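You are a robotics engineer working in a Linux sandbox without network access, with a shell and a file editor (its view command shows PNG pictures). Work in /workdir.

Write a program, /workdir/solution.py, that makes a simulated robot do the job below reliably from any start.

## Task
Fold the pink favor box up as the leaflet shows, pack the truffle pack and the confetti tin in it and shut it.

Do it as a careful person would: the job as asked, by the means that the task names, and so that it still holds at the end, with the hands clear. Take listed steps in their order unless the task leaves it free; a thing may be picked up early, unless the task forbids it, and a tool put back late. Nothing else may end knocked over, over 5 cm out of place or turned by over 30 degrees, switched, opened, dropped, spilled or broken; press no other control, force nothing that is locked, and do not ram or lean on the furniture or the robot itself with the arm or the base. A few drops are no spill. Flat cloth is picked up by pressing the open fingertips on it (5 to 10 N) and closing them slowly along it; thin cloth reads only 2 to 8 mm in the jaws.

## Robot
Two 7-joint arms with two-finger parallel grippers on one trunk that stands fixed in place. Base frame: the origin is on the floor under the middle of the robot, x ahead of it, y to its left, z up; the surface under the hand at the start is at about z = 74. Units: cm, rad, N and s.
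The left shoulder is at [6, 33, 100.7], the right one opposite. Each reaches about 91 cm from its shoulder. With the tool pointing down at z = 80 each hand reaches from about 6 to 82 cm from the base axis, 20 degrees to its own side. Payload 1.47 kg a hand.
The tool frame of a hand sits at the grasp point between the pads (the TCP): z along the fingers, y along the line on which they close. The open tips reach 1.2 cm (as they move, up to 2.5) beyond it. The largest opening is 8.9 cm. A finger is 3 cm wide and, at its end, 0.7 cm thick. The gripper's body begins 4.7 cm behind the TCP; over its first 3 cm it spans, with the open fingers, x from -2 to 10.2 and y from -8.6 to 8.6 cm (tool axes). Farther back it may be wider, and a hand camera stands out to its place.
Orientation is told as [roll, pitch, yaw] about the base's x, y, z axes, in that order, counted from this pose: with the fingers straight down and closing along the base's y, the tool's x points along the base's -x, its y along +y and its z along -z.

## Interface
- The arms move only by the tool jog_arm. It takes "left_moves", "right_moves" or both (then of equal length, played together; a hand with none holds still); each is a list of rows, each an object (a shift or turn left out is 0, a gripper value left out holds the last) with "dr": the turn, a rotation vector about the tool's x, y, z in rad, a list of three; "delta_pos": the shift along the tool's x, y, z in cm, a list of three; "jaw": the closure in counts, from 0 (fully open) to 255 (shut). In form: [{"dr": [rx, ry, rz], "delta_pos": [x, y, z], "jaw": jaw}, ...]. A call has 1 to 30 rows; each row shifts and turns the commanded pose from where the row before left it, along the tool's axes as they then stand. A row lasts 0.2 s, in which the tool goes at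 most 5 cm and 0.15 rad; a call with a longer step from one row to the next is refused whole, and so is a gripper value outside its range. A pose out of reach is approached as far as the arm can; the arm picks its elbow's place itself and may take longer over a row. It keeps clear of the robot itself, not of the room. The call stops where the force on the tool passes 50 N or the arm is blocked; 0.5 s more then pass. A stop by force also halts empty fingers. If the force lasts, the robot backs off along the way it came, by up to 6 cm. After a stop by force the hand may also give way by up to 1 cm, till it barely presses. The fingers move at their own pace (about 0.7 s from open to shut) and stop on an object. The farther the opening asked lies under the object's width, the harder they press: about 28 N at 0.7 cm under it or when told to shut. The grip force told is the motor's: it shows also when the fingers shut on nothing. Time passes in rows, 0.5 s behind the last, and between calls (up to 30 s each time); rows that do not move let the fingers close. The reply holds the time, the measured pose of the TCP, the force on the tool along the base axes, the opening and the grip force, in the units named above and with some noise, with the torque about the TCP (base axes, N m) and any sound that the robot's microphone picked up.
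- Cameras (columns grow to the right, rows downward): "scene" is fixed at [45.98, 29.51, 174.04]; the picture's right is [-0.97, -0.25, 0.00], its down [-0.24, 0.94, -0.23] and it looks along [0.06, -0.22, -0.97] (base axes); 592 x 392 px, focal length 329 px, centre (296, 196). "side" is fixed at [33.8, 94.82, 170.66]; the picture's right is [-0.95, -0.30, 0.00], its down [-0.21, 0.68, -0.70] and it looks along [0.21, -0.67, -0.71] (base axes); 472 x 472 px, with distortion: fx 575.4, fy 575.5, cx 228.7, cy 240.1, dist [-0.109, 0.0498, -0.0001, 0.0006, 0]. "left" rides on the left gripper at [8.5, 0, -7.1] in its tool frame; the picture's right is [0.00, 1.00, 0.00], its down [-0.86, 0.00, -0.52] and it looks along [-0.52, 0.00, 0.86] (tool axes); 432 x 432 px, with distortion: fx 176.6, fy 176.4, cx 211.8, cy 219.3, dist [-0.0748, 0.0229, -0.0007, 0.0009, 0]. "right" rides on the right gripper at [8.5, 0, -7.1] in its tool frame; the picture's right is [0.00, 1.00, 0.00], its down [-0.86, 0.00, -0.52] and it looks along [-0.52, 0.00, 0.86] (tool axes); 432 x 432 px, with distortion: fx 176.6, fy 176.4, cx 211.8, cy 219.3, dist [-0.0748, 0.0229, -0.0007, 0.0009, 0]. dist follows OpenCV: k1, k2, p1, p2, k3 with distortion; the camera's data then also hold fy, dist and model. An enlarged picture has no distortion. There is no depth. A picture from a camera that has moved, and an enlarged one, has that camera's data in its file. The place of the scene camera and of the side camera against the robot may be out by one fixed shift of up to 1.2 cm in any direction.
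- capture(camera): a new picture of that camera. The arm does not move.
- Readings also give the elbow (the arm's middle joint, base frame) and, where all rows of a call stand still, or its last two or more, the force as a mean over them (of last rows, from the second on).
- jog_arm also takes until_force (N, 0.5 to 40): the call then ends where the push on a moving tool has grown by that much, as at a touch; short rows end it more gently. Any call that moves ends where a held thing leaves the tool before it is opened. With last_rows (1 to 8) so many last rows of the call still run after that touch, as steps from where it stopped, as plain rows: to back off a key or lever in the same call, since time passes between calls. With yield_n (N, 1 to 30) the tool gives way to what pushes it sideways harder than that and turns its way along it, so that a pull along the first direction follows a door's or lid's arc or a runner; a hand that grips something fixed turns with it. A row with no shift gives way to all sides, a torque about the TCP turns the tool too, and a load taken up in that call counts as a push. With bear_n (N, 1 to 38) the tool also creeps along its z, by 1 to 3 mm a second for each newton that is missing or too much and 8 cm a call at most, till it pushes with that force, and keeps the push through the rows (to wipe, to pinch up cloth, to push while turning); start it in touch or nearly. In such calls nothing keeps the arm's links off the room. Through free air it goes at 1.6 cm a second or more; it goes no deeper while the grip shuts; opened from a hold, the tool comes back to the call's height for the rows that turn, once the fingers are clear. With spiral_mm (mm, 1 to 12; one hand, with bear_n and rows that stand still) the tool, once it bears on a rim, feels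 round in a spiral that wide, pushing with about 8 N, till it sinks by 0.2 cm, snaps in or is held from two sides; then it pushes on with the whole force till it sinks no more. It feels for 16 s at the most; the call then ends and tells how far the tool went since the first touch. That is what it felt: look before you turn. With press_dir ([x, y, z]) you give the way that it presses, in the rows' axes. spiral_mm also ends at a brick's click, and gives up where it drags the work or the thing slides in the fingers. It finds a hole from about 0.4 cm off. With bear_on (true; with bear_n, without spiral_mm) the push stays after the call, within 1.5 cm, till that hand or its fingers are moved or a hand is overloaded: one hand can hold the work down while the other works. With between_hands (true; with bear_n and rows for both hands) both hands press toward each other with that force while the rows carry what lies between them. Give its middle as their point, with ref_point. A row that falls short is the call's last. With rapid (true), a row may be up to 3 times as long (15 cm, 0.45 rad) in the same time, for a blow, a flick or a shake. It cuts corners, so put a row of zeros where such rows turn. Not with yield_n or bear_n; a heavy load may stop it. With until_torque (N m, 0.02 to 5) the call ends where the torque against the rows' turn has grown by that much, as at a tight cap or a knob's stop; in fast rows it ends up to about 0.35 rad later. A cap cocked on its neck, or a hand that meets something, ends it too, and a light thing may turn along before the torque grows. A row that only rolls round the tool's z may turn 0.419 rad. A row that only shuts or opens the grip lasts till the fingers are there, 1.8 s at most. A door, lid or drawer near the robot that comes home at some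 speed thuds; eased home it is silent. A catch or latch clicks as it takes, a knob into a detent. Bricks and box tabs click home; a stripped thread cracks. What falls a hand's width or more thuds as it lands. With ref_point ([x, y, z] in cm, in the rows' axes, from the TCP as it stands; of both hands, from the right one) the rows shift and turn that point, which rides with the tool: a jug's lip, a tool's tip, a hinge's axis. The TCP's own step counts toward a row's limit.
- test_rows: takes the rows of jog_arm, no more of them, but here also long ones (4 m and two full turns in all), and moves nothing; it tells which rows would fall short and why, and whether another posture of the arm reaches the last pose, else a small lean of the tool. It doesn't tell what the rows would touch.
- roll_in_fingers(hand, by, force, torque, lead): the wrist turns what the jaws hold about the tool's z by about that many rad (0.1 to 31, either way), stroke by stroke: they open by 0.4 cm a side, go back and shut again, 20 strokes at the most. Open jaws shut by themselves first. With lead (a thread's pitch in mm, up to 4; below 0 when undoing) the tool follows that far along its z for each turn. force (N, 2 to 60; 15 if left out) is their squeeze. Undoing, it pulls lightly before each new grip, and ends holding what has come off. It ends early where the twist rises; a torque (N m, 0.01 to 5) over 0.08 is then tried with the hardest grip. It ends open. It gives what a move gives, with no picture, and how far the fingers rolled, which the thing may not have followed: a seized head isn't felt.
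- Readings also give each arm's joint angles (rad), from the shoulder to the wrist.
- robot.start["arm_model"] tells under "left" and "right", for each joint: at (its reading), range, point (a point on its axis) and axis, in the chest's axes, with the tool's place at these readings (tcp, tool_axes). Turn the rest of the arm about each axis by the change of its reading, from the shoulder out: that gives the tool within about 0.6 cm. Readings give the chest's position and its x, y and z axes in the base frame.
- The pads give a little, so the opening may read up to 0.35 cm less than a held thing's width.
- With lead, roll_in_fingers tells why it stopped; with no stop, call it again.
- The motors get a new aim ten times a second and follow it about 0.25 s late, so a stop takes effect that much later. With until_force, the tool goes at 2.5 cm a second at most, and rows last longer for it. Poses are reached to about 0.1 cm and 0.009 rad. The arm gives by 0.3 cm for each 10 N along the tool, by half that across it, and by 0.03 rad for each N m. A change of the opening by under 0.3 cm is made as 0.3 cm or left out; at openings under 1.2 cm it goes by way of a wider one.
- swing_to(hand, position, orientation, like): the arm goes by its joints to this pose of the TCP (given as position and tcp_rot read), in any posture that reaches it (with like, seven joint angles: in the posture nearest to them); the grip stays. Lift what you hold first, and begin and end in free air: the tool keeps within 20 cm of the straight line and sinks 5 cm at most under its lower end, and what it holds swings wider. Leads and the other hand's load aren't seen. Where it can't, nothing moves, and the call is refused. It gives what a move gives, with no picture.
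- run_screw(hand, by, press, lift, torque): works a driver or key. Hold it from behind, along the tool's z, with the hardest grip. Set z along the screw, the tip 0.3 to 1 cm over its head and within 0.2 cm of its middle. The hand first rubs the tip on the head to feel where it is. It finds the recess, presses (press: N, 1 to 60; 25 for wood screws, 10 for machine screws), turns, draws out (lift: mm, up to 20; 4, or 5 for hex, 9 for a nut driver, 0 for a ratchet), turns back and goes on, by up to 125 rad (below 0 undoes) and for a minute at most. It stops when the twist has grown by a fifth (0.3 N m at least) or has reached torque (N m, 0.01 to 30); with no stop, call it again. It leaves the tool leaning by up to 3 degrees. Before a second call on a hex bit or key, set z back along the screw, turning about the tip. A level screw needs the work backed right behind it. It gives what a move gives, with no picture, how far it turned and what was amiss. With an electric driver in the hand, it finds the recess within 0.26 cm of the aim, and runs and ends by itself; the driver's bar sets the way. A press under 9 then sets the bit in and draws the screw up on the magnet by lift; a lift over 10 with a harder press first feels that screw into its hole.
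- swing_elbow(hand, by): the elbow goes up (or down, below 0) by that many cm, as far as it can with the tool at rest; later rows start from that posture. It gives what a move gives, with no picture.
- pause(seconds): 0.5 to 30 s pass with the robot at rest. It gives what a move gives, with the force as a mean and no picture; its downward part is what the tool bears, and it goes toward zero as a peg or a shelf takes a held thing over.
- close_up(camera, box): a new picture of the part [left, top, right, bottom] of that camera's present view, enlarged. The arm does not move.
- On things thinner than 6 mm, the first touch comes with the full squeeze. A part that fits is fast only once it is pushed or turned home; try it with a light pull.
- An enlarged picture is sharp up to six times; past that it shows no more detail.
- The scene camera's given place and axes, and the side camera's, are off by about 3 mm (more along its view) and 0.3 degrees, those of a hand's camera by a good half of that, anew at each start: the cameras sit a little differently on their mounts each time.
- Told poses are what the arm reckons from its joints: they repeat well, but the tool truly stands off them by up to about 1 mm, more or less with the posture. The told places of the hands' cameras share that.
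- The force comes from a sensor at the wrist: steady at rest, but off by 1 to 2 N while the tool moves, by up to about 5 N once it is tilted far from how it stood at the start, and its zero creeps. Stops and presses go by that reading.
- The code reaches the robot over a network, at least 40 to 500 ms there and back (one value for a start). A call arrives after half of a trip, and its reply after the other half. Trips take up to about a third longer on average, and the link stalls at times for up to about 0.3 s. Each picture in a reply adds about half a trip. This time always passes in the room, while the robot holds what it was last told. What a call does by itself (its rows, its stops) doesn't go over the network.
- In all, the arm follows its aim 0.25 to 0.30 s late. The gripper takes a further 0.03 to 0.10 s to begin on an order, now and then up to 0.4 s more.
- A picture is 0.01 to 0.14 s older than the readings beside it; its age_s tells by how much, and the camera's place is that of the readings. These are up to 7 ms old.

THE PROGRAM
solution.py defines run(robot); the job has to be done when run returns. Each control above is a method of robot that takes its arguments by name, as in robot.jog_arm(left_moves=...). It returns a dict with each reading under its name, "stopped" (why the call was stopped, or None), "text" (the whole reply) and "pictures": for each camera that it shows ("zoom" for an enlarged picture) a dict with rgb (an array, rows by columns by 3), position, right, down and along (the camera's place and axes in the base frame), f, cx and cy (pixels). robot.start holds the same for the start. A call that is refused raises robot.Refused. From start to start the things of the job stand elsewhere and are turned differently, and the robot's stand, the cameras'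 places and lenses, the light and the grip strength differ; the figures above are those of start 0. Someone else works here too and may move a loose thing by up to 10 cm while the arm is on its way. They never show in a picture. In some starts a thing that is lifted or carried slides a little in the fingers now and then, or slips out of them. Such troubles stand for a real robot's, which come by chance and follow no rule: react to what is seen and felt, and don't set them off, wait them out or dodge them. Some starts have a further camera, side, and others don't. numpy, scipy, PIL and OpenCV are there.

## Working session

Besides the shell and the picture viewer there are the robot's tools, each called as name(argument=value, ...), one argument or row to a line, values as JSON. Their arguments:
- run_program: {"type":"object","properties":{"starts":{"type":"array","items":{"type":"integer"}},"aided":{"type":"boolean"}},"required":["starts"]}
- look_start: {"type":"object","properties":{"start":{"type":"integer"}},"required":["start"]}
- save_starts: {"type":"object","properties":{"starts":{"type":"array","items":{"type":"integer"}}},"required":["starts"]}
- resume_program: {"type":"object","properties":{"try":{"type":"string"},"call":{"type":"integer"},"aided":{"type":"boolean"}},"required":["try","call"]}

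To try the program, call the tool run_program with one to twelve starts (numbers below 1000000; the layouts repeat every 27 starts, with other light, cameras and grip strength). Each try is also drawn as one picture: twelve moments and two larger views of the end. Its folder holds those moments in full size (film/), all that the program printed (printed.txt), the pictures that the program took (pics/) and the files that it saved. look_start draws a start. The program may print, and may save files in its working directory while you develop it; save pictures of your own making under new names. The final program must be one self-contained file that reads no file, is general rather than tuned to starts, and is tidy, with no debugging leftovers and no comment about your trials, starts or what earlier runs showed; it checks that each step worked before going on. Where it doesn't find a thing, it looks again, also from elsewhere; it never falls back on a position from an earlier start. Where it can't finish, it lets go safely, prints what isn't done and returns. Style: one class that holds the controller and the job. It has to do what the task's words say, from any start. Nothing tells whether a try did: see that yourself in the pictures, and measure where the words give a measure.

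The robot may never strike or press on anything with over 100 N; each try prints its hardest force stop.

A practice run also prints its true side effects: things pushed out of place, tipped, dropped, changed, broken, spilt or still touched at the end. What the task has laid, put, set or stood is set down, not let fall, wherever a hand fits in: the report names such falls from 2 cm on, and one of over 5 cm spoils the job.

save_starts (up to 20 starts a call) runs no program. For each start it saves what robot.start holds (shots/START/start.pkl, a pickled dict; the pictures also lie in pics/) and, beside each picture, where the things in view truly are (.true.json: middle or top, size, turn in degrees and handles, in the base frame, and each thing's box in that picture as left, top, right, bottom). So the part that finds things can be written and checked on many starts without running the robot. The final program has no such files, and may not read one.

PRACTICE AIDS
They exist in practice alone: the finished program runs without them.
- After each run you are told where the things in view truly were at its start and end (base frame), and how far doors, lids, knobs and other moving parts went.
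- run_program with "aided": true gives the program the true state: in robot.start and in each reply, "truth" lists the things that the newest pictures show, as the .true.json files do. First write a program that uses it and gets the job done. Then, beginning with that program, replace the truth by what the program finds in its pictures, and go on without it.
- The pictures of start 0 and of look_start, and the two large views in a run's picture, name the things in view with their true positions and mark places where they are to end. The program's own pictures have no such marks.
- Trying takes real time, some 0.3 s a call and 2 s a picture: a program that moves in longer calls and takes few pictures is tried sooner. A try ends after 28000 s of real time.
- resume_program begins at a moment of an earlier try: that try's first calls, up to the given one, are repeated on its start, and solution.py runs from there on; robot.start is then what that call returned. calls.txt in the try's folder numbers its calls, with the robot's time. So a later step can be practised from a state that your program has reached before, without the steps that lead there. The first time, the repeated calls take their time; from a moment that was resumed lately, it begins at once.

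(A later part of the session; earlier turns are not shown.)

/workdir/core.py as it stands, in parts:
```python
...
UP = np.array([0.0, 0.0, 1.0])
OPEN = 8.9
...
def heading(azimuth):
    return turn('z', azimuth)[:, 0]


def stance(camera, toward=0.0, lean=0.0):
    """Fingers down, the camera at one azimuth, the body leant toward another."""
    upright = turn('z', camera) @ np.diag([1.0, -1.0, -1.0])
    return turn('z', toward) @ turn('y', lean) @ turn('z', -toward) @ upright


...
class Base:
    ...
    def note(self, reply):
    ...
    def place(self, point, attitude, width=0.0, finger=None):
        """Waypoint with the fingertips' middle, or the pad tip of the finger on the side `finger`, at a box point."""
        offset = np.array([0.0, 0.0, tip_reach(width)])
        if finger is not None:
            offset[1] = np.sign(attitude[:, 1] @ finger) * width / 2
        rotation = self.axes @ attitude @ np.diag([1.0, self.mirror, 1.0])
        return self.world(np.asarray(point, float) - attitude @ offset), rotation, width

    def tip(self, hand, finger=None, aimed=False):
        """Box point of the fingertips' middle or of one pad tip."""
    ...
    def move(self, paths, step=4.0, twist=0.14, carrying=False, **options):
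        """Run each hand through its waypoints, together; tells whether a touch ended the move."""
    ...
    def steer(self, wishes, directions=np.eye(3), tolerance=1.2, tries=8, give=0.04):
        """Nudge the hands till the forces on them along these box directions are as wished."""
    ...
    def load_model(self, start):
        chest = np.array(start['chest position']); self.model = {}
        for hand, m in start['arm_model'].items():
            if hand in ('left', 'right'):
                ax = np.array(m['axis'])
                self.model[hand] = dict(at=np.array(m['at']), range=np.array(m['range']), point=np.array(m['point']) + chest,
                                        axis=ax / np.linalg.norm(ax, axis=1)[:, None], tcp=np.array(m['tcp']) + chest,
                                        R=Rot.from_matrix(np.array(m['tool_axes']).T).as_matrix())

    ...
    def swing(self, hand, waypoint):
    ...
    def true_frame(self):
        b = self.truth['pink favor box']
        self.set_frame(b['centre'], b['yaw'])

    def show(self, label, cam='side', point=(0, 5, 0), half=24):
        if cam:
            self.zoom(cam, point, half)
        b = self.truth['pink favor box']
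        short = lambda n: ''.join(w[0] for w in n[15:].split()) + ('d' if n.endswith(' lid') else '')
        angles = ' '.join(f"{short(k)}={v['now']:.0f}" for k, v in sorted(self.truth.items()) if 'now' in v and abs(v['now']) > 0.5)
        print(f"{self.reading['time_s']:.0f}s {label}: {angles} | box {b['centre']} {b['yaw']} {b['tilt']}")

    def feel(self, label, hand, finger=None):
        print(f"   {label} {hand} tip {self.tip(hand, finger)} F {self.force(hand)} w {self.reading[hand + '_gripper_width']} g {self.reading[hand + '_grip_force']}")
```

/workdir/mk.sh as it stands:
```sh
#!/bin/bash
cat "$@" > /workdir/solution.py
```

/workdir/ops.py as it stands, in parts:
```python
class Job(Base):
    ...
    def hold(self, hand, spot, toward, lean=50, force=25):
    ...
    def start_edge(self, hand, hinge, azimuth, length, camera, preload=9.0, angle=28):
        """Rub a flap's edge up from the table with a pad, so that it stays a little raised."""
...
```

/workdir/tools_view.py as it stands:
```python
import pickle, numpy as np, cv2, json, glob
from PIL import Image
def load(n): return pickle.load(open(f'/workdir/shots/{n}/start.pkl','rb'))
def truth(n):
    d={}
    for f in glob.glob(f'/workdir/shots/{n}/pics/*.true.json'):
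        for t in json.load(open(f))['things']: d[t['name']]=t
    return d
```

run_program(
  starts=[20],
  aided=true,
)

```text
start 20: the program ran to its end; ended at 293 s after 178 calls; force stops 0; side effects: none; picture: runs/020_start20/film.png
truly, at the start (base frame, cm): pink favor box middle [56.3, -4.6, 74.1], turned 0.0 degrees; truffle pack middle [54.7, -32.8, 74.9], turned 177.0 degrees; pink favor box inside top [56.3, -4.5, 74.3], turned 0.0 degrees; confetti tin middle [70.2, 27.6, 74.9], turned -93.0 degrees; pink favor box left front ear middle [44.8, -13.9, 74.1], turned to -0.0 degrees (shut 90.0, open 0.0); pink favor box inner wall middle [56.3, -20.5, 74.1], turned to -0.0 degrees (shut 90.0, open 0.0); pink favor box wall top middle [56.3, -17.4, 74.1], turned to -0.0 degrees (shut 90.0, open 0.0); pink favor box front wall middle [56.3, -14.2, 74.1], turned to -0.0 degrees (shut 90.0, open 0.0); pink favor box left side middle [44.8, -4.6, 74.1], turned to -0.0 degrees (shut 90.0, open 0.0); coupe glass middle [54.1, -41.7, 78.4], turned -90.0 degrees; pink favor box left back ear middle [44.8, 4.6, 74.1], turned to 0.0 degrees (shut 90.0, open 0.0); coupe glass middle [51.5, -51.5, 78.4], turned -90.0 degrees; pink favor box right front ear middle [67.8, -13.9, 74.1], turned to -0.0 degrees (shut 90.0, open 0.0); coupe glass middle [61.9, -48.1, 78.4], turned -90.0 degrees; coupe glass middle [69.3, -41.2, 78.4], turned -90.0 degrees; pink favor box back wall middle [56.3, 4.9, 74.1], turned to -0.0 degrees (shut 90.0, open 0.0)
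truly, at the end (base frame, cm): pink favor box middle [56.1, -4.9, 74.2], turned 0.0 degrees; truffle pack middle [54.7, -32.8, 74.9], turned 177.0 degrees; pink favor box inside top [56.1, -4.7, 74.3], turned 0.0 degrees; confetti tin middle [70.2, 27.6, 74.9], turned -93.0 degrees; pink favor box right front ear middle [63.1, -11.6, 77.9], turned to 83.1 degrees (shut 90.0, open 0.0); pink favor box right side middle [65.8, -4.9, 76.9], turned to 68.9 degrees (shut 90.0, open 0.0); pink favor box front wall middle [56.2, -14.4, 74.2], turned to 0.5 degrees (shut 90.0, open 0.0); pink favor box left front ear middle [49.3, -11.7, 77.8], turned to 81.3 degrees (shut 90.0, open 0.0); pink favor box wall top middle [56.2, -17.6, 74.2], turned to 0.5 degrees (shut 90.0, open 0.0); pink favor box lid middle [56.0, 13.6, 74.1], turned to 0.7 degrees (shut 90.0, open 0.0); pink favor box inner wall middle [56.2, -20.8, 74.2], turned to 0.2 degrees (shut 90.0, open 0.0); pink favor box right back ear middle [63.1, 1.9, 77.9], turned to 79.5 degrees (shut 90.0, open 0.0); pink favor box right lid wing middle [66.3, 14.0, 74.2], turned to 0.1 degrees (shut 90.0, open 0.0); pink favor box back wall middle [56.1, 4.6, 74.2], turned to -1.0 degrees (shut 90.0, open 0.0); pink favor box lid flap middle [56.0, 22.1, 74.2], turned to 0.0 degrees (shut 90.0, open 0.0); pink favor box left side middle [46.5, -5.0, 76.9], turned to 70.6 degrees (shut 90.0, open 0.0)
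truly, parts that move: pink favor box left front ear turns from 90 (shut) to 0 (open) degrees: -0 at the start, -0 to 154.3 on the way, 81.3 at the end; pink favor box inner wall turns from 90 (shut) to 0 (open) degrees: -0 at the start, -0 to 3.7 on the way, 0.2 at the end; pink favor box wall top turns from 90 (shut) to 0 (open) degrees: -0 at the start, -0.1 to 2.2 on the way, 0.5 at the end; pink favor box front wall turns from 90 (shut) to 0 (open) degrees: -0 at the start, -7.1 to 1.7 on the way, 0.5 at the end; pink favor box left side turns from 90 (shut) to 0 (open) degrees: -0 at the start, -0 to 132.5 on the way, 70.6 at the end; pink favor box left back ear turns from 90 (shut) to 0 (open) degrees: 0 at the start, 0 to 154 on the way, 82.4 at the end; pink favor box right front ear turns from 90 (shut) to 0 (open) degrees: -0 at the start, -0 to 154.4 on the way, 83.1 at the end; pink favor box back wall turns from 90 (shut) to 0 (open) degrees: -0 at the start, -9.4 to 0.7 on the way, -1 at the end
 0.33 g 14.2
   ear 40 T [-0.16, 0.16, -0.12] left tip [6.41 9.62 2.87] F [-0.6 -0.5  1.4] w 0.33 g 15.2
   ear 90 T [-0.16, 0.17, -0.15] left tip [4.85 6.26 2.88] F [-1.3 -1.9  1.8] w 0.33 g 15.1
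197s ear: fw=-2 iw=1 lbe=82 ls=70 rbe=91 rs=90 | box [56.0, -4.6, 74.2] -1.0 1
   ear 140 T [-0.2, 0.2, -0.09] left tip [6.32 2.93 2.91] F [-0.7 -2.9  1.4] w 0.33 g 14.3
200s ear: lbe=82 ls=70 rbe=141 rs=91 | box [56.0, -4.6, 74.2] -1.0 0
   ear 163 T [-0.03, 0.56, -1.16] left tip [7.46 2.21 2.93] F [-9.  2.  5.] w 0.67 g 16.8
202s ear: lbe=82 ls=70 rbe=154 rs=88 | box [56.2, -4.8, 74.2] 0.0 0
209s ear done: fw=-1 lbe=82 ls=70 rbe=80 rs=69 | box [56.2, -4.7, 74.2] 0.0 0
   hold left tip [ 3.06 15.97  1.37] F [ 1.  -0.9 11.5] w 0.0 g 21.5
   ear grip right tip [ -9.23 -10.66   2.79] F [-0.6  0.8  0.2] w 0.78 g 0.8
   ear 40 T [-0.04, -0.14, -0.02] right tip [-6.44 -9.71  2.82] F [-1.3 -0.6  0.1] w 0.78 g 0.7
   ear 90 T [0.0, -0.03, -0.02] right tip [-4.88 -6.39  2.85] F [-0.5 -0.6  0.6] w 0.78 g 0.4
244s ear: lbe=82 lfe=88 ls=85 rbe=80 rs=69 | box [56.1, -4.8, 74.2] -1.0 0
   ear 140 T [-0.27, -0.19, -0.1] right tip [-6.37 -3.07  2.8 ] F [1.4 2.1 0.1] w 0.48 g 11.8
248s ear: bw=-7 fw=2 lbe=82 lfe=141 ls=82 ld=5 rbe=80 rs=69 | box [56.1, -4.8, 74.4] 0.0 2
   ear 163 T [-0.2, -0.44, -1.0] right tip [-7.42 -2.37  2.9 ] F [7.3 3.5 0.2] w 0.78 g 13.7
250s ear: bw=-9 fw=1 lbe=82 lfe=154 ls=86 ld=7 rbe=80 rs=69 | box [55.6, -4.8, 74.6] -1.0 2
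258s ear done: bw=-1 lbe=82 lfe=81 ls=71 rbe=80 rs=69 | box [55.7, -4.9, 74.2] -1.0 0
   ear grip right tip [  9.15 -10.71   2.86] F [ 0.51 -0.29  0.4 ] w 0.67 g 0.2
   ear 40 T [-0.06, -0.03, 0.0] right tip [ 6.45 -9.65  2.85] F [ 0.41 -0.29  0.1 ] w 0.63 g 0.7
   ear 90 T [-0.05, -0.02, -0.01] right tip [ 4.93 -6.39  2.85] F [ 0.11 -0.3   0.3 ] w 0.63 g 0.7
272s ear: lbe=82 lfe=81 ls=71 rbe=80 rfe=88 rs=84 | box [55.7, -4.9, 74.2] -1.0 0
   ear 140 T [-0.11, -0.01, 0.12] right tip [ 6.34 -3.    2.77] F [-0.63  1.89  0.  ] w 0.85 g 4.7
276s ear: bw=-4 lbe=82 lfe=81 ls=71 ld=3 rbe=80 rfe=138 rs=78 | box [55.7, -4.9, 74.4] -1.0 1
   ear 163 T [-0.08, 0.2, 0.38] right tip [ 7.56 -2.15  2.67] F [-4.06  3.43  0.2 ] w 1.0 g 6.3
278s ear: bw=-5 fw=1 lbe=82 lfe=81 ls=71 ld=4 rbe=80 rfe=154 rs=84 | box [56.2, -5.0, 74.5] 0.0 1
      (resume) stopped in row 9 (right hand): the held thing left the tool; the commanded pose is now the measured one
287s ear done: bw=-1 lbe=82 lfe=81 ls=71 ld=1 rbe=80 rfe=83 rs=69 | box [56.2, -5.0, 74.2] 0.0 0
```

```bash
cd /workdir && head -62 runs/020_start20/printed.txt | cut -c1-150; tail -5 runs/020_start20/calls.txt
```

```text
   hold right tip [ 0.06 -4.98  1.44] F [-0.5 -0.2 23.9] w 0.0 g 20.8
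   press left tip [-0.01 18.02  0.25] F [-1.   0.8  6.3] w 0.0 g 21.1
   slide left tip [-0.77 18.05  0.24] F [3.4 0.2 5.7] w 0.0 g 20.7
   slide left tip [-1.67 18.07  0.27] F [3.6 0.6 5.9] w 0.0 g 21.5
   slide left tip [-2.76 18.06  0.26] F [3.4 0.8 5.5] w 0.0 g 21.2
   slide left tip [-2.95 18.68  0.28] F [ 0.1 -3.9  7.1] w 0.0 g 21.3
   slide left tip [-2.98 19.63  0.26] F [-0.2 -3.7  6.4] w 0.0 g 20.6
   press left tip [-0.   18.02  0.61] F [ 0.1 -0.3  7. ] w 4.03 g 1.1
   slide left tip [-0.8  18.06  0.62] F [ 3.2 -0.3  4.7] w 4.03 g 1.3
   slide left tip [-1.77 18.06  0.6 ] F [3.2 0.3 5.3] w 4.07 g 1.1
   slide left tip [-2.77 18.05  0.59] F [ 3.3 -0.3  5.1] w 4.07 g 1.3
   slide left tip [-3.   18.72  0.6 ] F [ 0.5 -4.1  6. ] w 4.0 g 0.3
   slide left tip [-3.   19.65  0.58] F [-0.5 -4.1  6.5] w 4.0 g 0.1
   press left tip [ 0.04 18.02  0.43] F [-0.9  0.7  6.4] w 0.0 g 21.4
   slide left tip [-0.73 18.    0.44] F [3.2 0.6 4.9] w 0.0 g 22.0
   slide left tip [-1.75 18.05  0.45] F [ 3.5 -0.1  5.2] w 0.0 g 22.3
   slide left tip [-2.69 18.05  0.45] F [3.5 0.7 5.5] w 0.0 g 22.0
   slide left tip [-2.91 18.63  0.47] F [ 0.5 -3.6  5.5] w 0.0 g 21.9
   slide left tip [-2.99 19.56  0.46] F [ 0.2 -4.5  6.9] w 0.0 g 21.9
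71s slid:  | box [56.3, -4.6, 74.1] 0.0 0
   edge left tip [14.27  3.04 -0.14] F [-0.4  0.7  1.2] w 8.88 g 0.2
   preload False left tip [14.1   3.21 -0.12] F [ 9.4 -0.2  2. ] w 8.92 g 0.6
   lifted left tip [13.47  3.38  2.01] F [ 8.7  1.4 -0.2] w 8.92 g 0.6
93s started: rs=6 | box [56.1, -4.6, 74.2] 1.0 0
   rehook True left tip [14.13  3.04  0.3 ] F [ 4.8  -0.18 -0.1 ] w 8.88 g 0.6
   60 left tip [11.55  3.11  4.46] F [ 4.1  -0.17  1.  ] w 8.88 g 0.4
   over left tip [5.81 2.96 3.19] F [ 2.2  -0.24  1.8 ] w 8.88 g 0.6
106s over: rs=130 | box [56.0, -4.6, 74.1] 2.0 0
110s far side: rs=69 | box [56.0, -4.6, 74.1] 2.0 0
   edge left tip [-14.52   2.94  -0.09] F [-4.57  1.78  3.5 ] w 8.88 g 0.3
   preload True left tip [-14.47   2.98  -0.08] F [-8.76  2.25  2.5 ] w 8.92 g 0.3
   lifted left tip [-13.81   3.11   2.11] F [-6.38  1.41 -1.  ] w 8.88 g 0.4
125s started: ls=6 rs=69 | box [56.2, -4.6, 74.2] 1.0 0
   rehook True left tip [-14.37   3.03   0.1 ] F [-4.58  1.28  0.  ] w 8.88 g 0.4
   60 left tip [-11.58   2.98   4.36] F [-4.16  2.07  1.8 ] w 8.88 g 0.9
   over left tip [-5.76  2.96  3.16] F [-1.4   0.12  2.  ] w 8.88 g 0.8
136s over: ls=132 rs=68 | box [56.3, -4.6, 74.1] 1.0 0
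140s near side: ls=70 rs=68 | box [56.3, -4.6, 74.1] 1.0 0
   hold right tip [  2.96 -15.01   1.47] F [ 1.   0.7 10.9] w 0.0 g 21.4
   ear grip left tip [-9.18 10.64  2.84] F [-0.2  0.   0.7] w 0.63 g 0.9
   ear 40 T [-0.08, 0.08, 0.01] left tip [-6.38  9.67  2.79] F [0.1 1.5 0.2] w 0.63 g 0.4
   ear 90 T [-0.03, 0.08, 0.0] left tip [-4.88  6.4   2.83] F [0.3 1.  0.3] w 0.63 g 0.0
168s ear: lbe=87 ls=85 rs=68 | box [55.8, -4.8, 74.2] 0.0 0
   ear 140 T [0.01, 0.12, 0.09] left tip [-6.32  3.08  2.77] F [ 0.3 -0.2 -0.5] w 0.78 g 3.4
171s ear: bw=1 fw=-2 iw=1 lbe=137 ls=79 rs=68 | box [55.9, -4.8, 74.2] 0.0 1
   ear 163 T [0.03, -0.25, 0.6] left tip [-7.47  2.32  2.92] F [ 6.5 -3.1  0. ] w 1.07 g 8.7
173s ear: fw=-7 iw=4 lbe=154 ls=82 rs=68 wt=2 | box [55.6, -4.7, 74.6] 0.0 1
      (resume) stopped in row 8 (left hand): the held thing left the tool; the commanded pose is now the measured one
183s ear done: fw=-1 lbe=82 ls=70 rs=68 | box [55.5, -4.7, 74.2] 0.0 0
   ear grip left tip [ 9.07 10.61  2.87] F [-1.1  0.6  1.3] w 0.33 g 14.2
   ear 40 T [-0.16, 0.16, -0.12] left tip [6.41 9.62 2.87] F [-0.6 -0.5  1.4] w 0.33 g 15.2
   ear 90 T [-0.16, 0.17, -0.15] left tip [4.85 6.26 2.88] F [-1.3 -1.9  1.8] w 0.33 g 15.1
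197s ear: fw=-2 iw=1 lbe=82 ls=70 rbe=91 rs=90 | box [56.0, -4.6, 74.2] -1.0 1
   ear 140 T [-0.2, 0.2, -0.09] left tip [6.32 2.93 2.91] F [-0.7 -2.9  1.4] w 0.33 g 14.3
200s ear: lbe=82 ls=70 rbe=141 rs=91 | box [56.0, -4.6, 74.2] -1.0 0
   ear 163 T [-0.03, 0.56, -1.16] left tip [7.46 2.21 2.93] F [-9.  2.  5.] w 0.67 g 16.8
202s ear: lbe=82 ls=70 rbe=154 rs=88 | box [56.2, -4.8, 74.2] 0.0 0
209s ear done: fw=-1 lbe=82 ls=70 rbe=80 rs=69 | box [56.2, -4.7, 74.2] 0.0 0
   hold left tip [ 3.06 15.97  1.37] F [ 1.  -0.9 11.5] w 0.0 g 21.5
   ear grip right tip [ -9.23 -10.66   2.79] F [-0.6  0.8  0.2] w 0.78 g 0.8
   ear 40 T [-0.04, -0.14, -0.02] right tip [-6.44 -9.71  2.82] F [-1.3 -0.6  0.1] w 0.78 g 0.7
   ear 90 T [0.0, -0.03, -0.02] right tip [-4.88 -6.39  2.85] F [-0.5 -0.6  0.6] w 0.78 g 0.4
174 287.3 s jog_arm
175 287.7 s close_up
176 289.1 s jog_arm
177 290.9 s jog_arm
178 292.6 s jog_arm
```

```bash
cd /workdir
python3 - <<'EOF'
from tools_view import *
s=load(20)
m={h:{k:(np.round(v,4).tolist()) for k,v in s['arm_model'][h].items()} for h in('left','right')}
open('dev.py','w').write('\n\nMODEL = '+repr({'arm_model':m,'chest position':list(s['chest position'])})+'''

def begin(robot):
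    j = Job(robot); j.load_model(robot.start if 'arm_model' in robot.start else MODEL)
    j.note(robot.capture(camera='side')); j.true_frame()
    return j
''')
print(s['arm_model'].keys(), s['chest position'])
EOF
cat >> ops.py <<'EOF'

    def roll_front(self, hand):
        out = heading(-90); hinge = np.array([0, -6.67, 0.0]); length = 11.78
        self.swing(hand, self.place(hinge + (length + 0.7) * out + 14 * UP, stance(0, -90, 2.5), OPEN, out))
        self.start_edge(hand, hinge, -90, length, 0, preload=6, angle=20); self.show('started')
        scoop = stance(0, -90, 30)
        at = lambda r, z, att=scoop: self.place(hinge + r * out + z * UP, att, OPEN, out)
        self.move({hand: [at(length + 1, 0.5), at(length - 1.0, 0.5)]}, step=0.8)
        self.feel('scoop', hand, out); self.show('scoop')
        arc = np.radians(np.linspace(8, 50, 6))
        self.move({hand: [at(9.8 * np.cos(a), 9.8 * np.sin(a)) for a in arc]}, step=1)
        self.feel('50', hand, out); self.show('50')
        arc = np.radians(np.linspace(60, 90, 4))
        self.move({hand: [at(9.3 * np.cos(a), 9.3 * np.sin(a), stance(0, -90, 20)) for a in arc]}, step=1)
        self.feel('90', hand, out); self.show('90')
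        self.move({hand: [at(4, 8.5, stance(0, -90, 20)), at(9, 9, stance(0, -90, 20)), at(11, 15, stance(0, -90, 20))]}, step=2)
        self.show('free')
EOF
cat > e.py <<'EOF'


def run(robot):
    j = begin(robot)
    j.hold(j.aft, (0, 3), 90)
    j.roll_front(j.fore)
EOF
./mk.sh core.py ops.py dev.py e.py
```

```text
Traceback (most recent call last):
  File "<stdin>", line 3, in <module>
numpy._core._exceptions._UFuncOutputCastingError: Cannot cast ufunc 'multiply' output from dtype('float64') to dtype('bool') with casting rule 'same_kind'
cat: dev.py: No such file or directory
```

resume_program(
  try="020_start20",
  call=178,
  aided=true,
)

```text
start 20: the program crashed; ended at 293 s after 0 calls; force stops 0; side effects: none; picture: runs/021_start20/film.png
truly, at the start (base frame, cm): pink favor box middle [56.3, -4.6, 74.1], turned 0.0 degrees; truffle pack middle [54.7, -32.8, 74.9], turned 177.0 degrees; pink favor box inside top [56.3, -4.5, 74.3], turned 0.0 degrees; confetti tin middle [70.2, 27.6, 74.9], turned -93.0 degrees; pink favor box left front ear middle [44.8, -13.9, 74.1], turned to -0.0 degrees (shut 90.0, open 0.0); pink favor box inner wall middle [56.3, -20.5, 74.1], turned to -0.0 degrees (shut 90.0, open 0.0); pink favor box wall top middle [56.3, -17.4, 74.1], turned to -0.0 degrees (shut 90.0, open 0.0); pink favor box front wall middle [56.3, -14.2, 74.1], turned to -0.0 degrees (shut 90.0, open 0.0); pink favor box left side middle [44.8, -4.6, 74.1], turned to -0.0 degrees (shut 90.0, open 0.0); coupe glass middle [54.1, -41.7, 78.4], turned -90.0 degrees; pink favor box left back ear middle [44.8, 4.6, 74.1], turned to 0.0 degrees (shut 90.0, open 0.0); coupe glass middle [51.5, -51.5, 78.4], turned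 -90.0 degrees; pink favor box right front ear middle [67.8, -13.9, 74.1], turned to -0.0 degrees (shut 90.0, open 0.0); coupe glass middle [61.9, -48.1, 78.4], turned -90.0 degrees; coupe glass middle [69.3, -41.2, 78.4], turned -90.0 degrees; pink favor box back wall middle [56.3, 4.9, 74.1], turned to -0.0 degrees (shut 90.0, open 0.0)
truly, at the end (base frame, cm): pink favor box middle [56.1, -4.9, 74.2], turned 0.0 degrees; truffle pack middle [54.7, -32.8, 74.9], turned 177.0 degrees; pink favor box inside top [56.1, -4.7, 74.3], turned 0.0 degrees; confetti tin middle [70.2, 27.6, 74.9], turned -93.0 degrees; pink favor box right front ear middle [63.1, -11.6, 77.9], turned to 83.1 degrees (shut 90.0, open 0.0); pink favor box right side middle [65.8, -4.9, 76.9], turned to 68.9 degrees (shut 90.0, open 0.0); pink favor box front wall middle [56.2, -14.4, 74.2], turned to 0.5 degrees (shut 90.0, open 0.0); pink favor box left front ear middle [49.3, -11.7, 77.8], turned to 81.3 degrees (shut 90.0, open 0.0); pink favor box wall top middle [56.2, -17.6, 74.2], turned to 0.5 degrees (shut 90.0, open 0.0); pink favor box lid middle [56.0, 13.6, 74.1], turned to 0.7 degrees (shut 90.0, open 0.0); pink favor box inner wall middle [56.2, -20.8, 74.2], turned to 0.2 degrees (shut 90.0, open 0.0); pink favor box right back ear middle [63.1, 1.9, 77.9], turned to 79.5 degrees (shut 90.0, open 0.0); pink favor box right lid wing middle [66.3, 14.0, 74.2], turned to 0.1 degrees (shut 90.0, open 0.0); pink favor box back wall middle [56.1, 4.6, 74.2], turned to -1.0 degrees (shut 90.0, open 0.0); pink favor box lid flap middle [56.0, 22.1, 74.2], turned to 0.0 degrees (shut 90.0, open 0.0); pink favor box left side middle [46.5, -5.0, 76.9], turned to 70.6 degrees (shut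 90.0, open 0.0)
truly, parts that move: pink favor box left front ear turns from 90 (shut) to 0 (open) degrees: -0 at the start, -0 to 154.3 on the way, 81.3 at the end; pink favor box inner wall turns from 90 (shut) to 0 (open) degrees: -0 at the start, -0 to 3.7 on the way, 0.2 at the end; pink favor box wall top turns from 90 (shut) to 0 (open) degrees: -0 at the start, -0.1 to 2.2 on the way, 0.5 at the end; pink favor box front wall turns from 90 (shut) to 0 (open) degrees: -0 at the start, -7.1 to 1.7 on the way, 0.5 at the end; pink favor box left side turns from 90 (shut) to 0 (open) degrees: -0 at the start, -0 to 132.5 on the way, 70.6 at the end; pink favor box left back ear turns from 90 (shut) to 0 (open) degrees: 0 at the start, 0 to 154 on the way, 82.4 at the end; pink favor box right front ear turns from 90 (shut) to 0 (open) degrees: -0 at the start, -0 to 154.4 on the way, 83.1 at the end; pink favor box back wall turns from 90 (shut) to 0 (open) degrees: -0 at the start, -9.4 to 0.7 on the way, -1 at the end
Traceback (most recent call last):
  File "solution.py", line 363, in run
    j = begin(robot)
        ^^^^^
NameError: name 'begin' is not defined
```

```bash
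cd /workdir && python3 - <<'EOF'
from tools_view import *
s=load(20)
print({k:type(v) for k,v in s['arm_model']['left'].items()})
m={h:{k:np.array(s['arm_model'][h][k],float).round(4).tolist() for k in ('at','range','point','axis','tcp','tool_axes')} for h in('left','right')}
open('dev.py','w').write('\n\nMODEL = '+repr({'arm_model':m,'chest position':[float(x) for x in s['chest position']]})+'''

def begin(robot):
    j = Job(robot); j.load_model(robot.start if 'arm_model' in robot.start else MODEL)
    j.note(robot.capture(camera='side')); j.true_frame()
    return j
''')
EOF
cat > mk.sh <<'EOF'
#!/bin/bash
cd /workdir; [ $# -eq 0 ] && set -- core.py ops.py dev.py e.py
cat "$@" > solution.py && python3 -c "import runpy; runpy.run_path('solution.py'); print('built')"
EOF
./mk.sh
```

```text
{'at': <class 'list'>, 'range': <class 'list'>, 'point': <class 'list'>, 'axis': <class 'list'>, 'slides': <class 'list'>, 'tcp': <class 'list'>, 'tool_axes': <class 'list'>}
built
```

resume_program(
  try="020_start20",
  call=178,
  aided=true,
)

```text
start 20: the program ran to its end; ended at 335 s after 24 calls; force stops 0; side effects: favor is still touched; picture: runs/022_start20/film.png
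truly, at the start (base frame, cm): pink favor box middle [56.3, -4.6, 74.1], turned 0.0 degrees; truffle pack middle [54.7, -32.8, 74.9], turned 177.0 degrees; pink favor box inside top [56.3, -4.5, 74.3], turned 0.0 degrees; confetti tin middle [70.2, 27.6, 74.9], turned -93.0 degrees; pink favor box left front ear middle [44.8, -13.9, 74.1], turned to -0.0 degrees (shut 90.0, open 0.0); pink favor box inner wall middle [56.3, -20.5, 74.1], turned to -0.0 degrees (shut 90.0, open 0.0); pink favor box wall top middle [56.3, -17.4, 74.1], turned to -0.0 degrees (shut 90.0, open 0.0); pink favor box front wall middle [56.3, -14.2, 74.1], turned to -0.0 degrees (shut 90.0, open 0.0); pink favor box left side middle [44.8, -4.6, 74.1], turned to -0.0 degrees (shut 90.0, open 0.0); coupe glass middle [54.1, -41.7, 78.4], turned -90.0 degrees; pink favor box left back ear middle [44.8, 4.6, 74.1], turned to 0.0 degrees (shut 90.0, open 0.0); coupe glass middle [51.5, -51.5, 78.4], turned -90.0 degrees; pink favor box right front ear middle [67.8, -13.9, 74.1], turned to -0.0 degrees (shut 90.0, open 0.0); coupe glass middle [61.9, -48.1, 78.4], turned -90.0 degrees; coupe glass middle [69.3, -41.2, 78.4], turned -90.0 degrees; pink favor box back wall middle [56.3, 4.9, 74.1], turned to -0.0 degrees (shut 90.0, open 0.0)
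truly, at the end (base frame, cm): pink favor box middle [56.3, -5.0, 74.1], turned 0.0 degrees; truffle pack middle [54.7, -32.8, 74.9], turned 177.0 degrees; pink favor box inside top [56.3, -4.9, 74.3], turned 0.0 degrees; confetti tin middle [70.2, 27.6, 74.9], turned -93.0 degrees; pink favor box back wall middle [56.3, 4.5, 74.2], turned to 0.0 degrees (shut 90.0, open 0.0); pink favor box left back ear middle [49.5, 1.6, 77.8], turned to 83.0 degrees (shut 90.0, open 0.0); pink favor box right back ear middle [63.2, 1.6, 77.9], turned to 83.7 degrees (shut 90.0, open 0.0); pink favor box left side middle [46.7, -5.1, 76.9], turned to 70.6 degrees (shut 90.0, open 0.0); pink favor box right side middle [66.0, -5.0, 76.8], turned to 68.9 degrees (shut 90.0, open 0.0); pink favor box right front ear middle [63.3, -11.7, 77.9], turned to 83.1 degrees (shut 90.0, open 0.0); pink favor box left front ear middle [49.5, -11.8, 77.8], turned to 81.3 degrees (shut 90.0, open 0.0); pink favor box lid middle [56.3, 13.5, 74.2], turned to -0.0 degrees (shut 90.0, open 0.0); pink favor box front wall middle [56.3, -14.6, 74.2], turned to 0.1 degrees (shut 90.0, open 0.0); pink favor box right lid wing middle [66.6, 13.8, 74.2], turned to 0.1 degrees (shut 90.0, open 0.0); pink favor box left lid wing middle [46.0, 13.8, 74.2], turned to 0.0 degrees (shut 90.0, open 0.0); pink favor box wall top middle [56.3, -17.7, 74.2], turned to -0.1 degrees (shut 90.0, open 0.0)
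truly, parts that move: pink favor box left front ear turns from 90 (shut) to 0 (open) degrees: -0 at the start, -0 to 81.3 on the way, 81.3 at the end; pink favor box inner wall turns from 90 (shut) to 0 (open) degrees: -0 at the start, -0.1 to 8 on the way, -0.1 at the end; pink favor box wall top turns from 90 (shut) to 0 (open) degrees: -0 at the start, -0.1 to 8.8 on the way, -0.1 at the end; pink favor box front wall turns from 90 (shut) to 0 (open) degrees: -0 at the start, -0 to 11.1 on the way, 0.1 at the end; pink favor box left side turns from 90 (shut) to 0 (open) degrees: -0 at the start, -0 to 70.6 on the way, 70.6 at the end; pink favor box left back ear turns from 90 (shut) to 0 (open) degrees: 0 at the start, 0 to 83 on the way, 83 at the end; pink favor box right front ear turns from 90 (shut) to 0 (open) degrees: -0 at the start, -0 to 83.1 on the way, 83.1 at the end; pink favor box back wall turns from 90 (shut) to 0 (open) degrees: -0 at the start, -1 to -0 on the way, 0 at the end
   hold left tip [0.19 2.94 1.38] F [-0.9  0.3 24.7] w 0.0 g 21.2
   edge right tip [  0.13 -18.69  -0.03] F [-0.4 -4.5  2.6] w 8.88 g 0.4
   preload True right tip [  0.13 -18.71  -0.01] F [-1.3 -5.6  3.2] w 8.92 g 0.4
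   lifted right tip [  0.12 -17.92   3.76] F [ 0.5 -4.6  0.4] w 8.88 g 0.1
319s started: lbe=83 lfe=81 ls=71 rbe=84 rfe=83 rs=69 | box [56.3, -5.0, 74.1] 0.0 0
   scoop right tip [  0.02 -17.49   0.55] F [0.  0.  1.1] w 8.88 g 0.1
322s scoop: lbe=83 lfe=81 ls=71 rbe=84 rfe=83 rs=69 | box [56.3, -5.0, 74.1] 0.0 0
   50 right tip [ -0.02 -12.94   7.54] F [-0.7  0.  -0.2] w 8.88 g 0.0
326s 50: lbe=83 lfe=81 ls=71 rbe=84 rfe=83 rs=69 | box [56.3, -5.0, 74.1] 0.0 0
   90 right tip [-0.   -6.65  9.33] F [-0.5  0.2 -0.3] w 8.88 g 0.0
330s 90: lbe=83 lfe=81 ls=71 rbe=84 rfe=83 rs=69 | box [56.3, -5.0, 74.1] 0.0 0
334s free: lbe=83 lfe=81 ls=71 rbe=84 rfe=83 rs=69 | box [56.3, -5.0, 74.1] 0.0 0
```

```bash
cd /workdir && cat > e.py <<'EOF'


def run(robot):
    j = begin(robot); self = j
    j.hold(j.aft, (0, 3), 90)
    hand = j.fore
    out = heading(-90); hinge = np.array([0, -12.72, 0.0]); length = 5.73
    att = stance(0, -90, 2.5)
    at = lambda r, z: self.place(hinge + r * out + z * UP, att, OPEN, out)
    self.swing(hand, at(length + 0.7, 14))
    for preload, angles in ((7, (15, 25, 35, 42, 50, 57)), (5, (20, 35, 50, 65))):
        self.move({hand: [at(length + 0.9, 7), at(length + 0.9, 0.8)]})
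        self.move({hand: [at(length + 0.9, -0.15), at(length - 0.15, -0.15)]}, step=0.25)
        ok = self.steer({hand: (preload, 2.5)}, np.array([out, UP]), tolerance=1.0, give=0.035)
        self.feel('preload %s' % ok, hand, out)
        aim = self.tip(hand, out, aimed=True) - hinge
        r, z = aim @ out, aim[2]; a0 = 0
        for a1 in angles:
            arc = np.radians(np.linspace(a0, a1, 4)[1:]); a0 = a1
            self.move({hand: [at(r * np.cos(a), z * np.cos(a) + r * np.sin(a)) for a in arc]}, step=0.8)
            self.feel('lifted %d' % a1, hand, out); j.show('', 'scene', (0, -14, 0), 12)
        top = self.tip(hand, out)[2]
        self.move({hand: [at(length + 0.3, top - 0.5), at(length + 1.0, 1.0)]}, step=1.0)
        j.show('free', 'scene', (0, -14, 0), 12)
EOF
./mk.sh
```

```text
built
```

resume_program(
  try="020_start20",
  call=178,
  aided=true,
)

```text
start 20: the program ran to its end; ended at 356 s after 46 calls; force stops 0; side effects: favor is still touched; picture: runs/023_start20/film.png
truly, at the start (base frame, cm): pink favor box middle [56.3, -4.6, 74.1], turned 0.0 degrees; truffle pack middle [54.7, -32.8, 74.9], turned 177.0 degrees; pink favor box inside top [56.3, -4.5, 74.3], turned 0.0 degrees; confetti tin middle [70.2, 27.6, 74.9], turned -93.0 degrees; pink favor box left front ear middle [44.8, -13.9, 74.1], turned to -0.0 degrees (shut 90.0, open 0.0); pink favor box inner wall middle [56.3, -20.5, 74.1], turned to -0.0 degrees (shut 90.0, open 0.0); pink favor box wall top middle [56.3, -17.4, 74.1], turned to -0.0 degrees (shut 90.0, open 0.0); pink favor box front wall middle [56.3, -14.2, 74.1], turned to -0.0 degrees (shut 90.0, open 0.0); pink favor box left side middle [44.8, -4.6, 74.1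], turned to -0.0 degrees (shut 90.0, open 0.0); coupe glass middle [54.1, -41.7, 78.4], turned -90.0 degrees; pink favor box left back ear middle [44.8, 4.6, 74.1], turned to 0.0 degrees (shut 90.0, open 0.0); coupe glass middle [51.5, -51.5, 78.4], turned -90.0 degrees; pink favor box right front ear middle [67.8, -13.9, 74.1], turned to -0.0 degrees (shut 90.0, open 0.0); coupe glass middle [61.9, -48.1, 78.4], turned -90.0 degrees; coupe glass middle [69.3, -41.2, 78.4], turned -90.0 degrees; pink favor box back wall middle [56.3, 4.9, 74.1], turned to -0.0 degrees (shut 90.0, open 0.0)
truly, at the end (base frame, cm): pink favor box middle [56.3, -4.9, 74.1], turned 0.0 degrees; truffle pack middle [54.7, -32.8, 74.9], turned 177.0 degrees; pink favor box inside top [56.3, -4.7, 74.3], turned 0.0 degrees; confetti tin middle [70.2, 27.6, 74.9], turned -93.0 degrees; pink favor box inner wall middle [56.4, -20.6, 75.3], turned to 0.6 degrees (shut 90.0, open 0.0); pink favor box wall top middle [56.4, -17.6, 74.3], turned to 19.2 degrees (shut 90.0, open 0.0); pink favor box back wall middle [56.3, 4.6, 74.2], turned to 0.0 degrees (shut 90.0, open 0.0); pink favor box front wall middle [56.4, -14.4, 74.2], turned to 0.0 degrees (shut 90.0, open 0.0); pink favor box left back ear middle [49.5, 1.8, 77.8], turned to 83.0 degrees (shut 90.0, open 0.0); pink favor box right back ear middle [63.3, 1.8, 77.9], turned to 83.7 degrees (shut 90.0, open 0.0); pink favor box left front ear middle [49.5, -11.7, 77.8], turned to 81.3 degrees (shut 90.0, open 0.0); pink favor box left side middle [46.7, -4.9, 76.9], turned to 70.6 degrees (shut 90.0, open 0.0); pink favor box right side middle [66.0, -4.9, 76.8], turned to 68.9 degrees (shut 90.0, open 0.0); pink favor box right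 front ear middle [63.3, -11.6, 77.9], turned to 83.1 degrees (shut 90.0, open 0.0); pink favor box lid middle [56.3, 13.6, 74.2], turned to -0.0 degrees (shut 90.0, open 0.0); pink favor box right lid wing middle [66.6, 13.9, 74.2], turned to 0.1 degrees (shut 90.0, open 0.0)
truly, parts that move: pink favor box left front ear turns from 90 (shut) to 0 (open) degrees: -0 at the start, -0 to 81.3 on the way, 81.3 at the end; pink favor box inner wall turns from 90 (shut) to 0 (open) degrees: -0 at the start, -0 to 14.9 on the way, 0.6 at the end; pink favor box wall top turns from 90 (shut) to 0 (open) degrees: -0 at the start, -0 to 42.3 on the way, 19.2 at the end; pink favor box front wall turns from 90 (shut) to 0 (open) degrees: -0 at the start, -0 to 10.4 on the way, 0 at the end; pink favor box left side turns from 90 (shut) to 0 (open) degrees: -0 at the start, -0 to 70.6 on the way, 70.6 at the end; pink favor box left back ear turns from 90 (shut) to 0 (open) degrees: 0 at the start, 0 to 83 on the way, 83 at the end; pink favor box right front ear turns from 90 (shut) to 0 (open) degrees: -0 at the start, -0 to 83.1 on the way, 83.1 at the end; pink favor box back wall turns from 90 (shut) to 0 (open) degrees: -0 at the start, -1 to -0 on the way, 0 at the end
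   hold left tip [0.19 2.94 1.38] F [-0.9  0.3 24.7] w 0.0 g 21.2
   preload True right tip [  0.05 -18.69   0.02] F [-1.7 -6.7  2.4] w 8.92 g 0.1
   lifted 15 right tip [  0.03 -18.57   1.32] F [ 0.8 -7.2  0.2] w 8.92 g 0.1
318s : fw=4 iw=3 lbe=83 lfe=81 ls=71 rbe=84 rfe=83 rs=69 wt=4 | box [56.3, -5.0, 74.1] 0.0 0
   lifted 25 right tip [  0.02 -18.34   2.24] F [-0.5 -7.5  0.6] w 8.92 g 0.0
321s : fw=5 iw=6 lbe=83 lfe=81 ls=71 rbe=84 rfe=83 rs=69 wt=7 | box [56.3, -5.0, 74.1] 0.0 0
   lifted 35 right tip [  0.01 -18.     3.12] F [ -1.  -10.4   2.2] w 8.92 g 0.2
324s : fw=5 iw=11 lbe=83 lfe=81 ls=71 rbe=84 rfe=83 rs=69 wt=11 | box [56.3, -5.0, 74.1] 0.0 0
   lifted 42 right tip [  0.03 -17.51   3.73] F [-2.2 -9.3  2.9] w 8.92 g 0.8
326s : fw=4 iw=15 lbe=83 lfe=81 ls=71 rbe=84 rfe=83 rs=69 wt=18 | box [56.3, -4.9, 74.1] 0.0 0
   lifted 50 right tip [  0.04 -16.76   4.27] F [-1.2 -7.1  3.2] w 8.92 g 0.3
328s : iw=15 lbe=83 lfe=81 ls=71 rbe=84 rfe=83 rs=69 wt=32 | box [56.3, -4.9, 74.1] 0.0 0
   lifted 57 right tip [  0.03 -16.23   4.73] F [-1.9 -6.5  3.8] w 8.92 g 0.1
330s : iw=15 lbe=83 lfe=81 ls=71 rbe=84 rfe=83 rs=69 wt=40 | box [56.3, -4.9, 74.1] 0.0 0
334s free: lbe=83 lfe=81 ls=71 rbe=84 rfe=83 rs=69 wt=16 | box [56.3, -4.9, 74.1] 0.0 0
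   preload True right tip [  0.06 -18.23  -0.01] F [ 0.4 -4.4  2.6] w 8.88 g 0.3
   lifted 20 right tip [ -0.04 -17.7    1.59] F [-0.8 -2.7  0.1] w 8.88 g 0.1
345s : fw=3 iw=4 lbe=83 lfe=81 ls=71 rbe=84 rfe=83 rs=69 wt=24 | box [56.3, -4.9, 74.1] 0.0 0
   lifted 35 right tip [ -0.02 -17.06   2.86] F [-1.5 -2.5  0. ] w 8.88 g 0.2
348s : fw=7 iw=6 lbe=83 lfe=81 ls=71 rbe=84 rfe=83 rs=69 wt=28 | box [56.3, -4.9, 74.1] 0.0 0
   lifted 50 right tip [  0.03 -16.17   3.99] F [-1.5 -2.7  0.7] w 8.88 g 0.0
350s : fw=9 iw=9 lbe=83 lfe=81 ls=71 rbe=84 rfe=83 rs=69 wt=34 | box [56.3, -4.9, 74.1] 0.0 0
   lifted 65 right tip [  0.04 -15.1    4.75] F [-1.4 -3.4  1.1] w 8.88 g 0.1
352s : fw=10 iw=12 lbe=83 lfe=81 ls=71 rbe=84 rfe=83 rs=69 wt=42 | box [56.3, -4.9, 74.1] 0.0 0
355s free: iw=1 lbe=83 lfe=81 ls=71 rbe=84 rfe=83 rs=69 wt=19 | box [56.3, -4.9, 74.1] 0.0 0
```

```bash
cd /workdir
python3 - <<'EOF'
s=open('ops.py').read()
a=s.index('    def roll_front(')
s=s[:a]+'''    def raise_front(self, hand):
        out = heading(-90); hinge = np.array([0, -6.67, 0.0]); length = 11.78
        self.swing(hand, self.place(hinge + (length + 0.7) * out + 14 * UP, stance(0, -90, 2.5), OPEN, out))
        self.start_edge(hand, hinge, -90, length, 0, preload=6, angle=50); self.show('started')
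        att = stance(0, -90, 25)
        at = lambda r, z: self.place(hinge + r * out + z * UP, att)
        self.move({hand: [at(length + 2, 1.5)]}, step=2)
        self.move({hand: [at(9.3, 1.0)]}, step=1)
        self.feel('scoop', hand); self.show('scoop')
        arc = np.radians(np.linspace(15, 55, 5))
        self.move({hand: [at(9.3 * np.cos(a), 9.3 * np.sin(a)) for a in arc]}, step=1)
        self.feel('55', hand); self.show('55')
        arc = np.radians(np.linspace(65, 90, 4))
        self.move({hand: [at(9.3 * np.cos(a), 9.3 * np.sin(a)) for a in arc]}, step=1)
        self.feel('90', hand); self.show('90')

    def roll_front(self, hand):
        inward = heading(90)
        top = np.array([0, -6.3, 5.9])
        for a, w, lean in ((25, 1.5, 20), (50, 3.5, 15), (75, 5.5, 10), (100, 5.5, 5), (125, 4.0, 0), (150, 2.6, 0), (165, 1.8, 0), (172, 1.3, 0), (174, 1.0, 0), (174, 0.5, 0)):
            r = np.radians(a)
            p = top + 3.5 * np.array([0, np.sin(r), np.cos(r)])
            if w <= 1.3: p[1] = -6.3 + w / 2
            self.move({hand: self.place(p, stance(0, -90, lean), w, inward)}, step=0.6)
            self.feel('roll %d' % a, hand, inward); self.show('', 'side', (0, -5, 3), 12)
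            if 'sound' in self.reading['text'] or 'click' in self.reading['text']: print(self.reading['text'][-300:])
        self.move({hand: self.place(top - 3.5 * UP, stance(0), 3)}, step=0.6)
        self.move({hand: self.place(top + 6 * UP, stance(0), 3)}, step=2)
        self.show('free', 'side', (0, -5, 3), 12)
'''
open('ops.py','w').write(s)
EOF
cat > e.py <<'EOF'


def run(robot):
    j = begin(robot); self = j
    j.hold(j.aft, (0, 3.5), 90)
    j.raise_front(j.fore)
    j.roll_front(j.fore)
EOF
./mk.sh
```

```text
built
```

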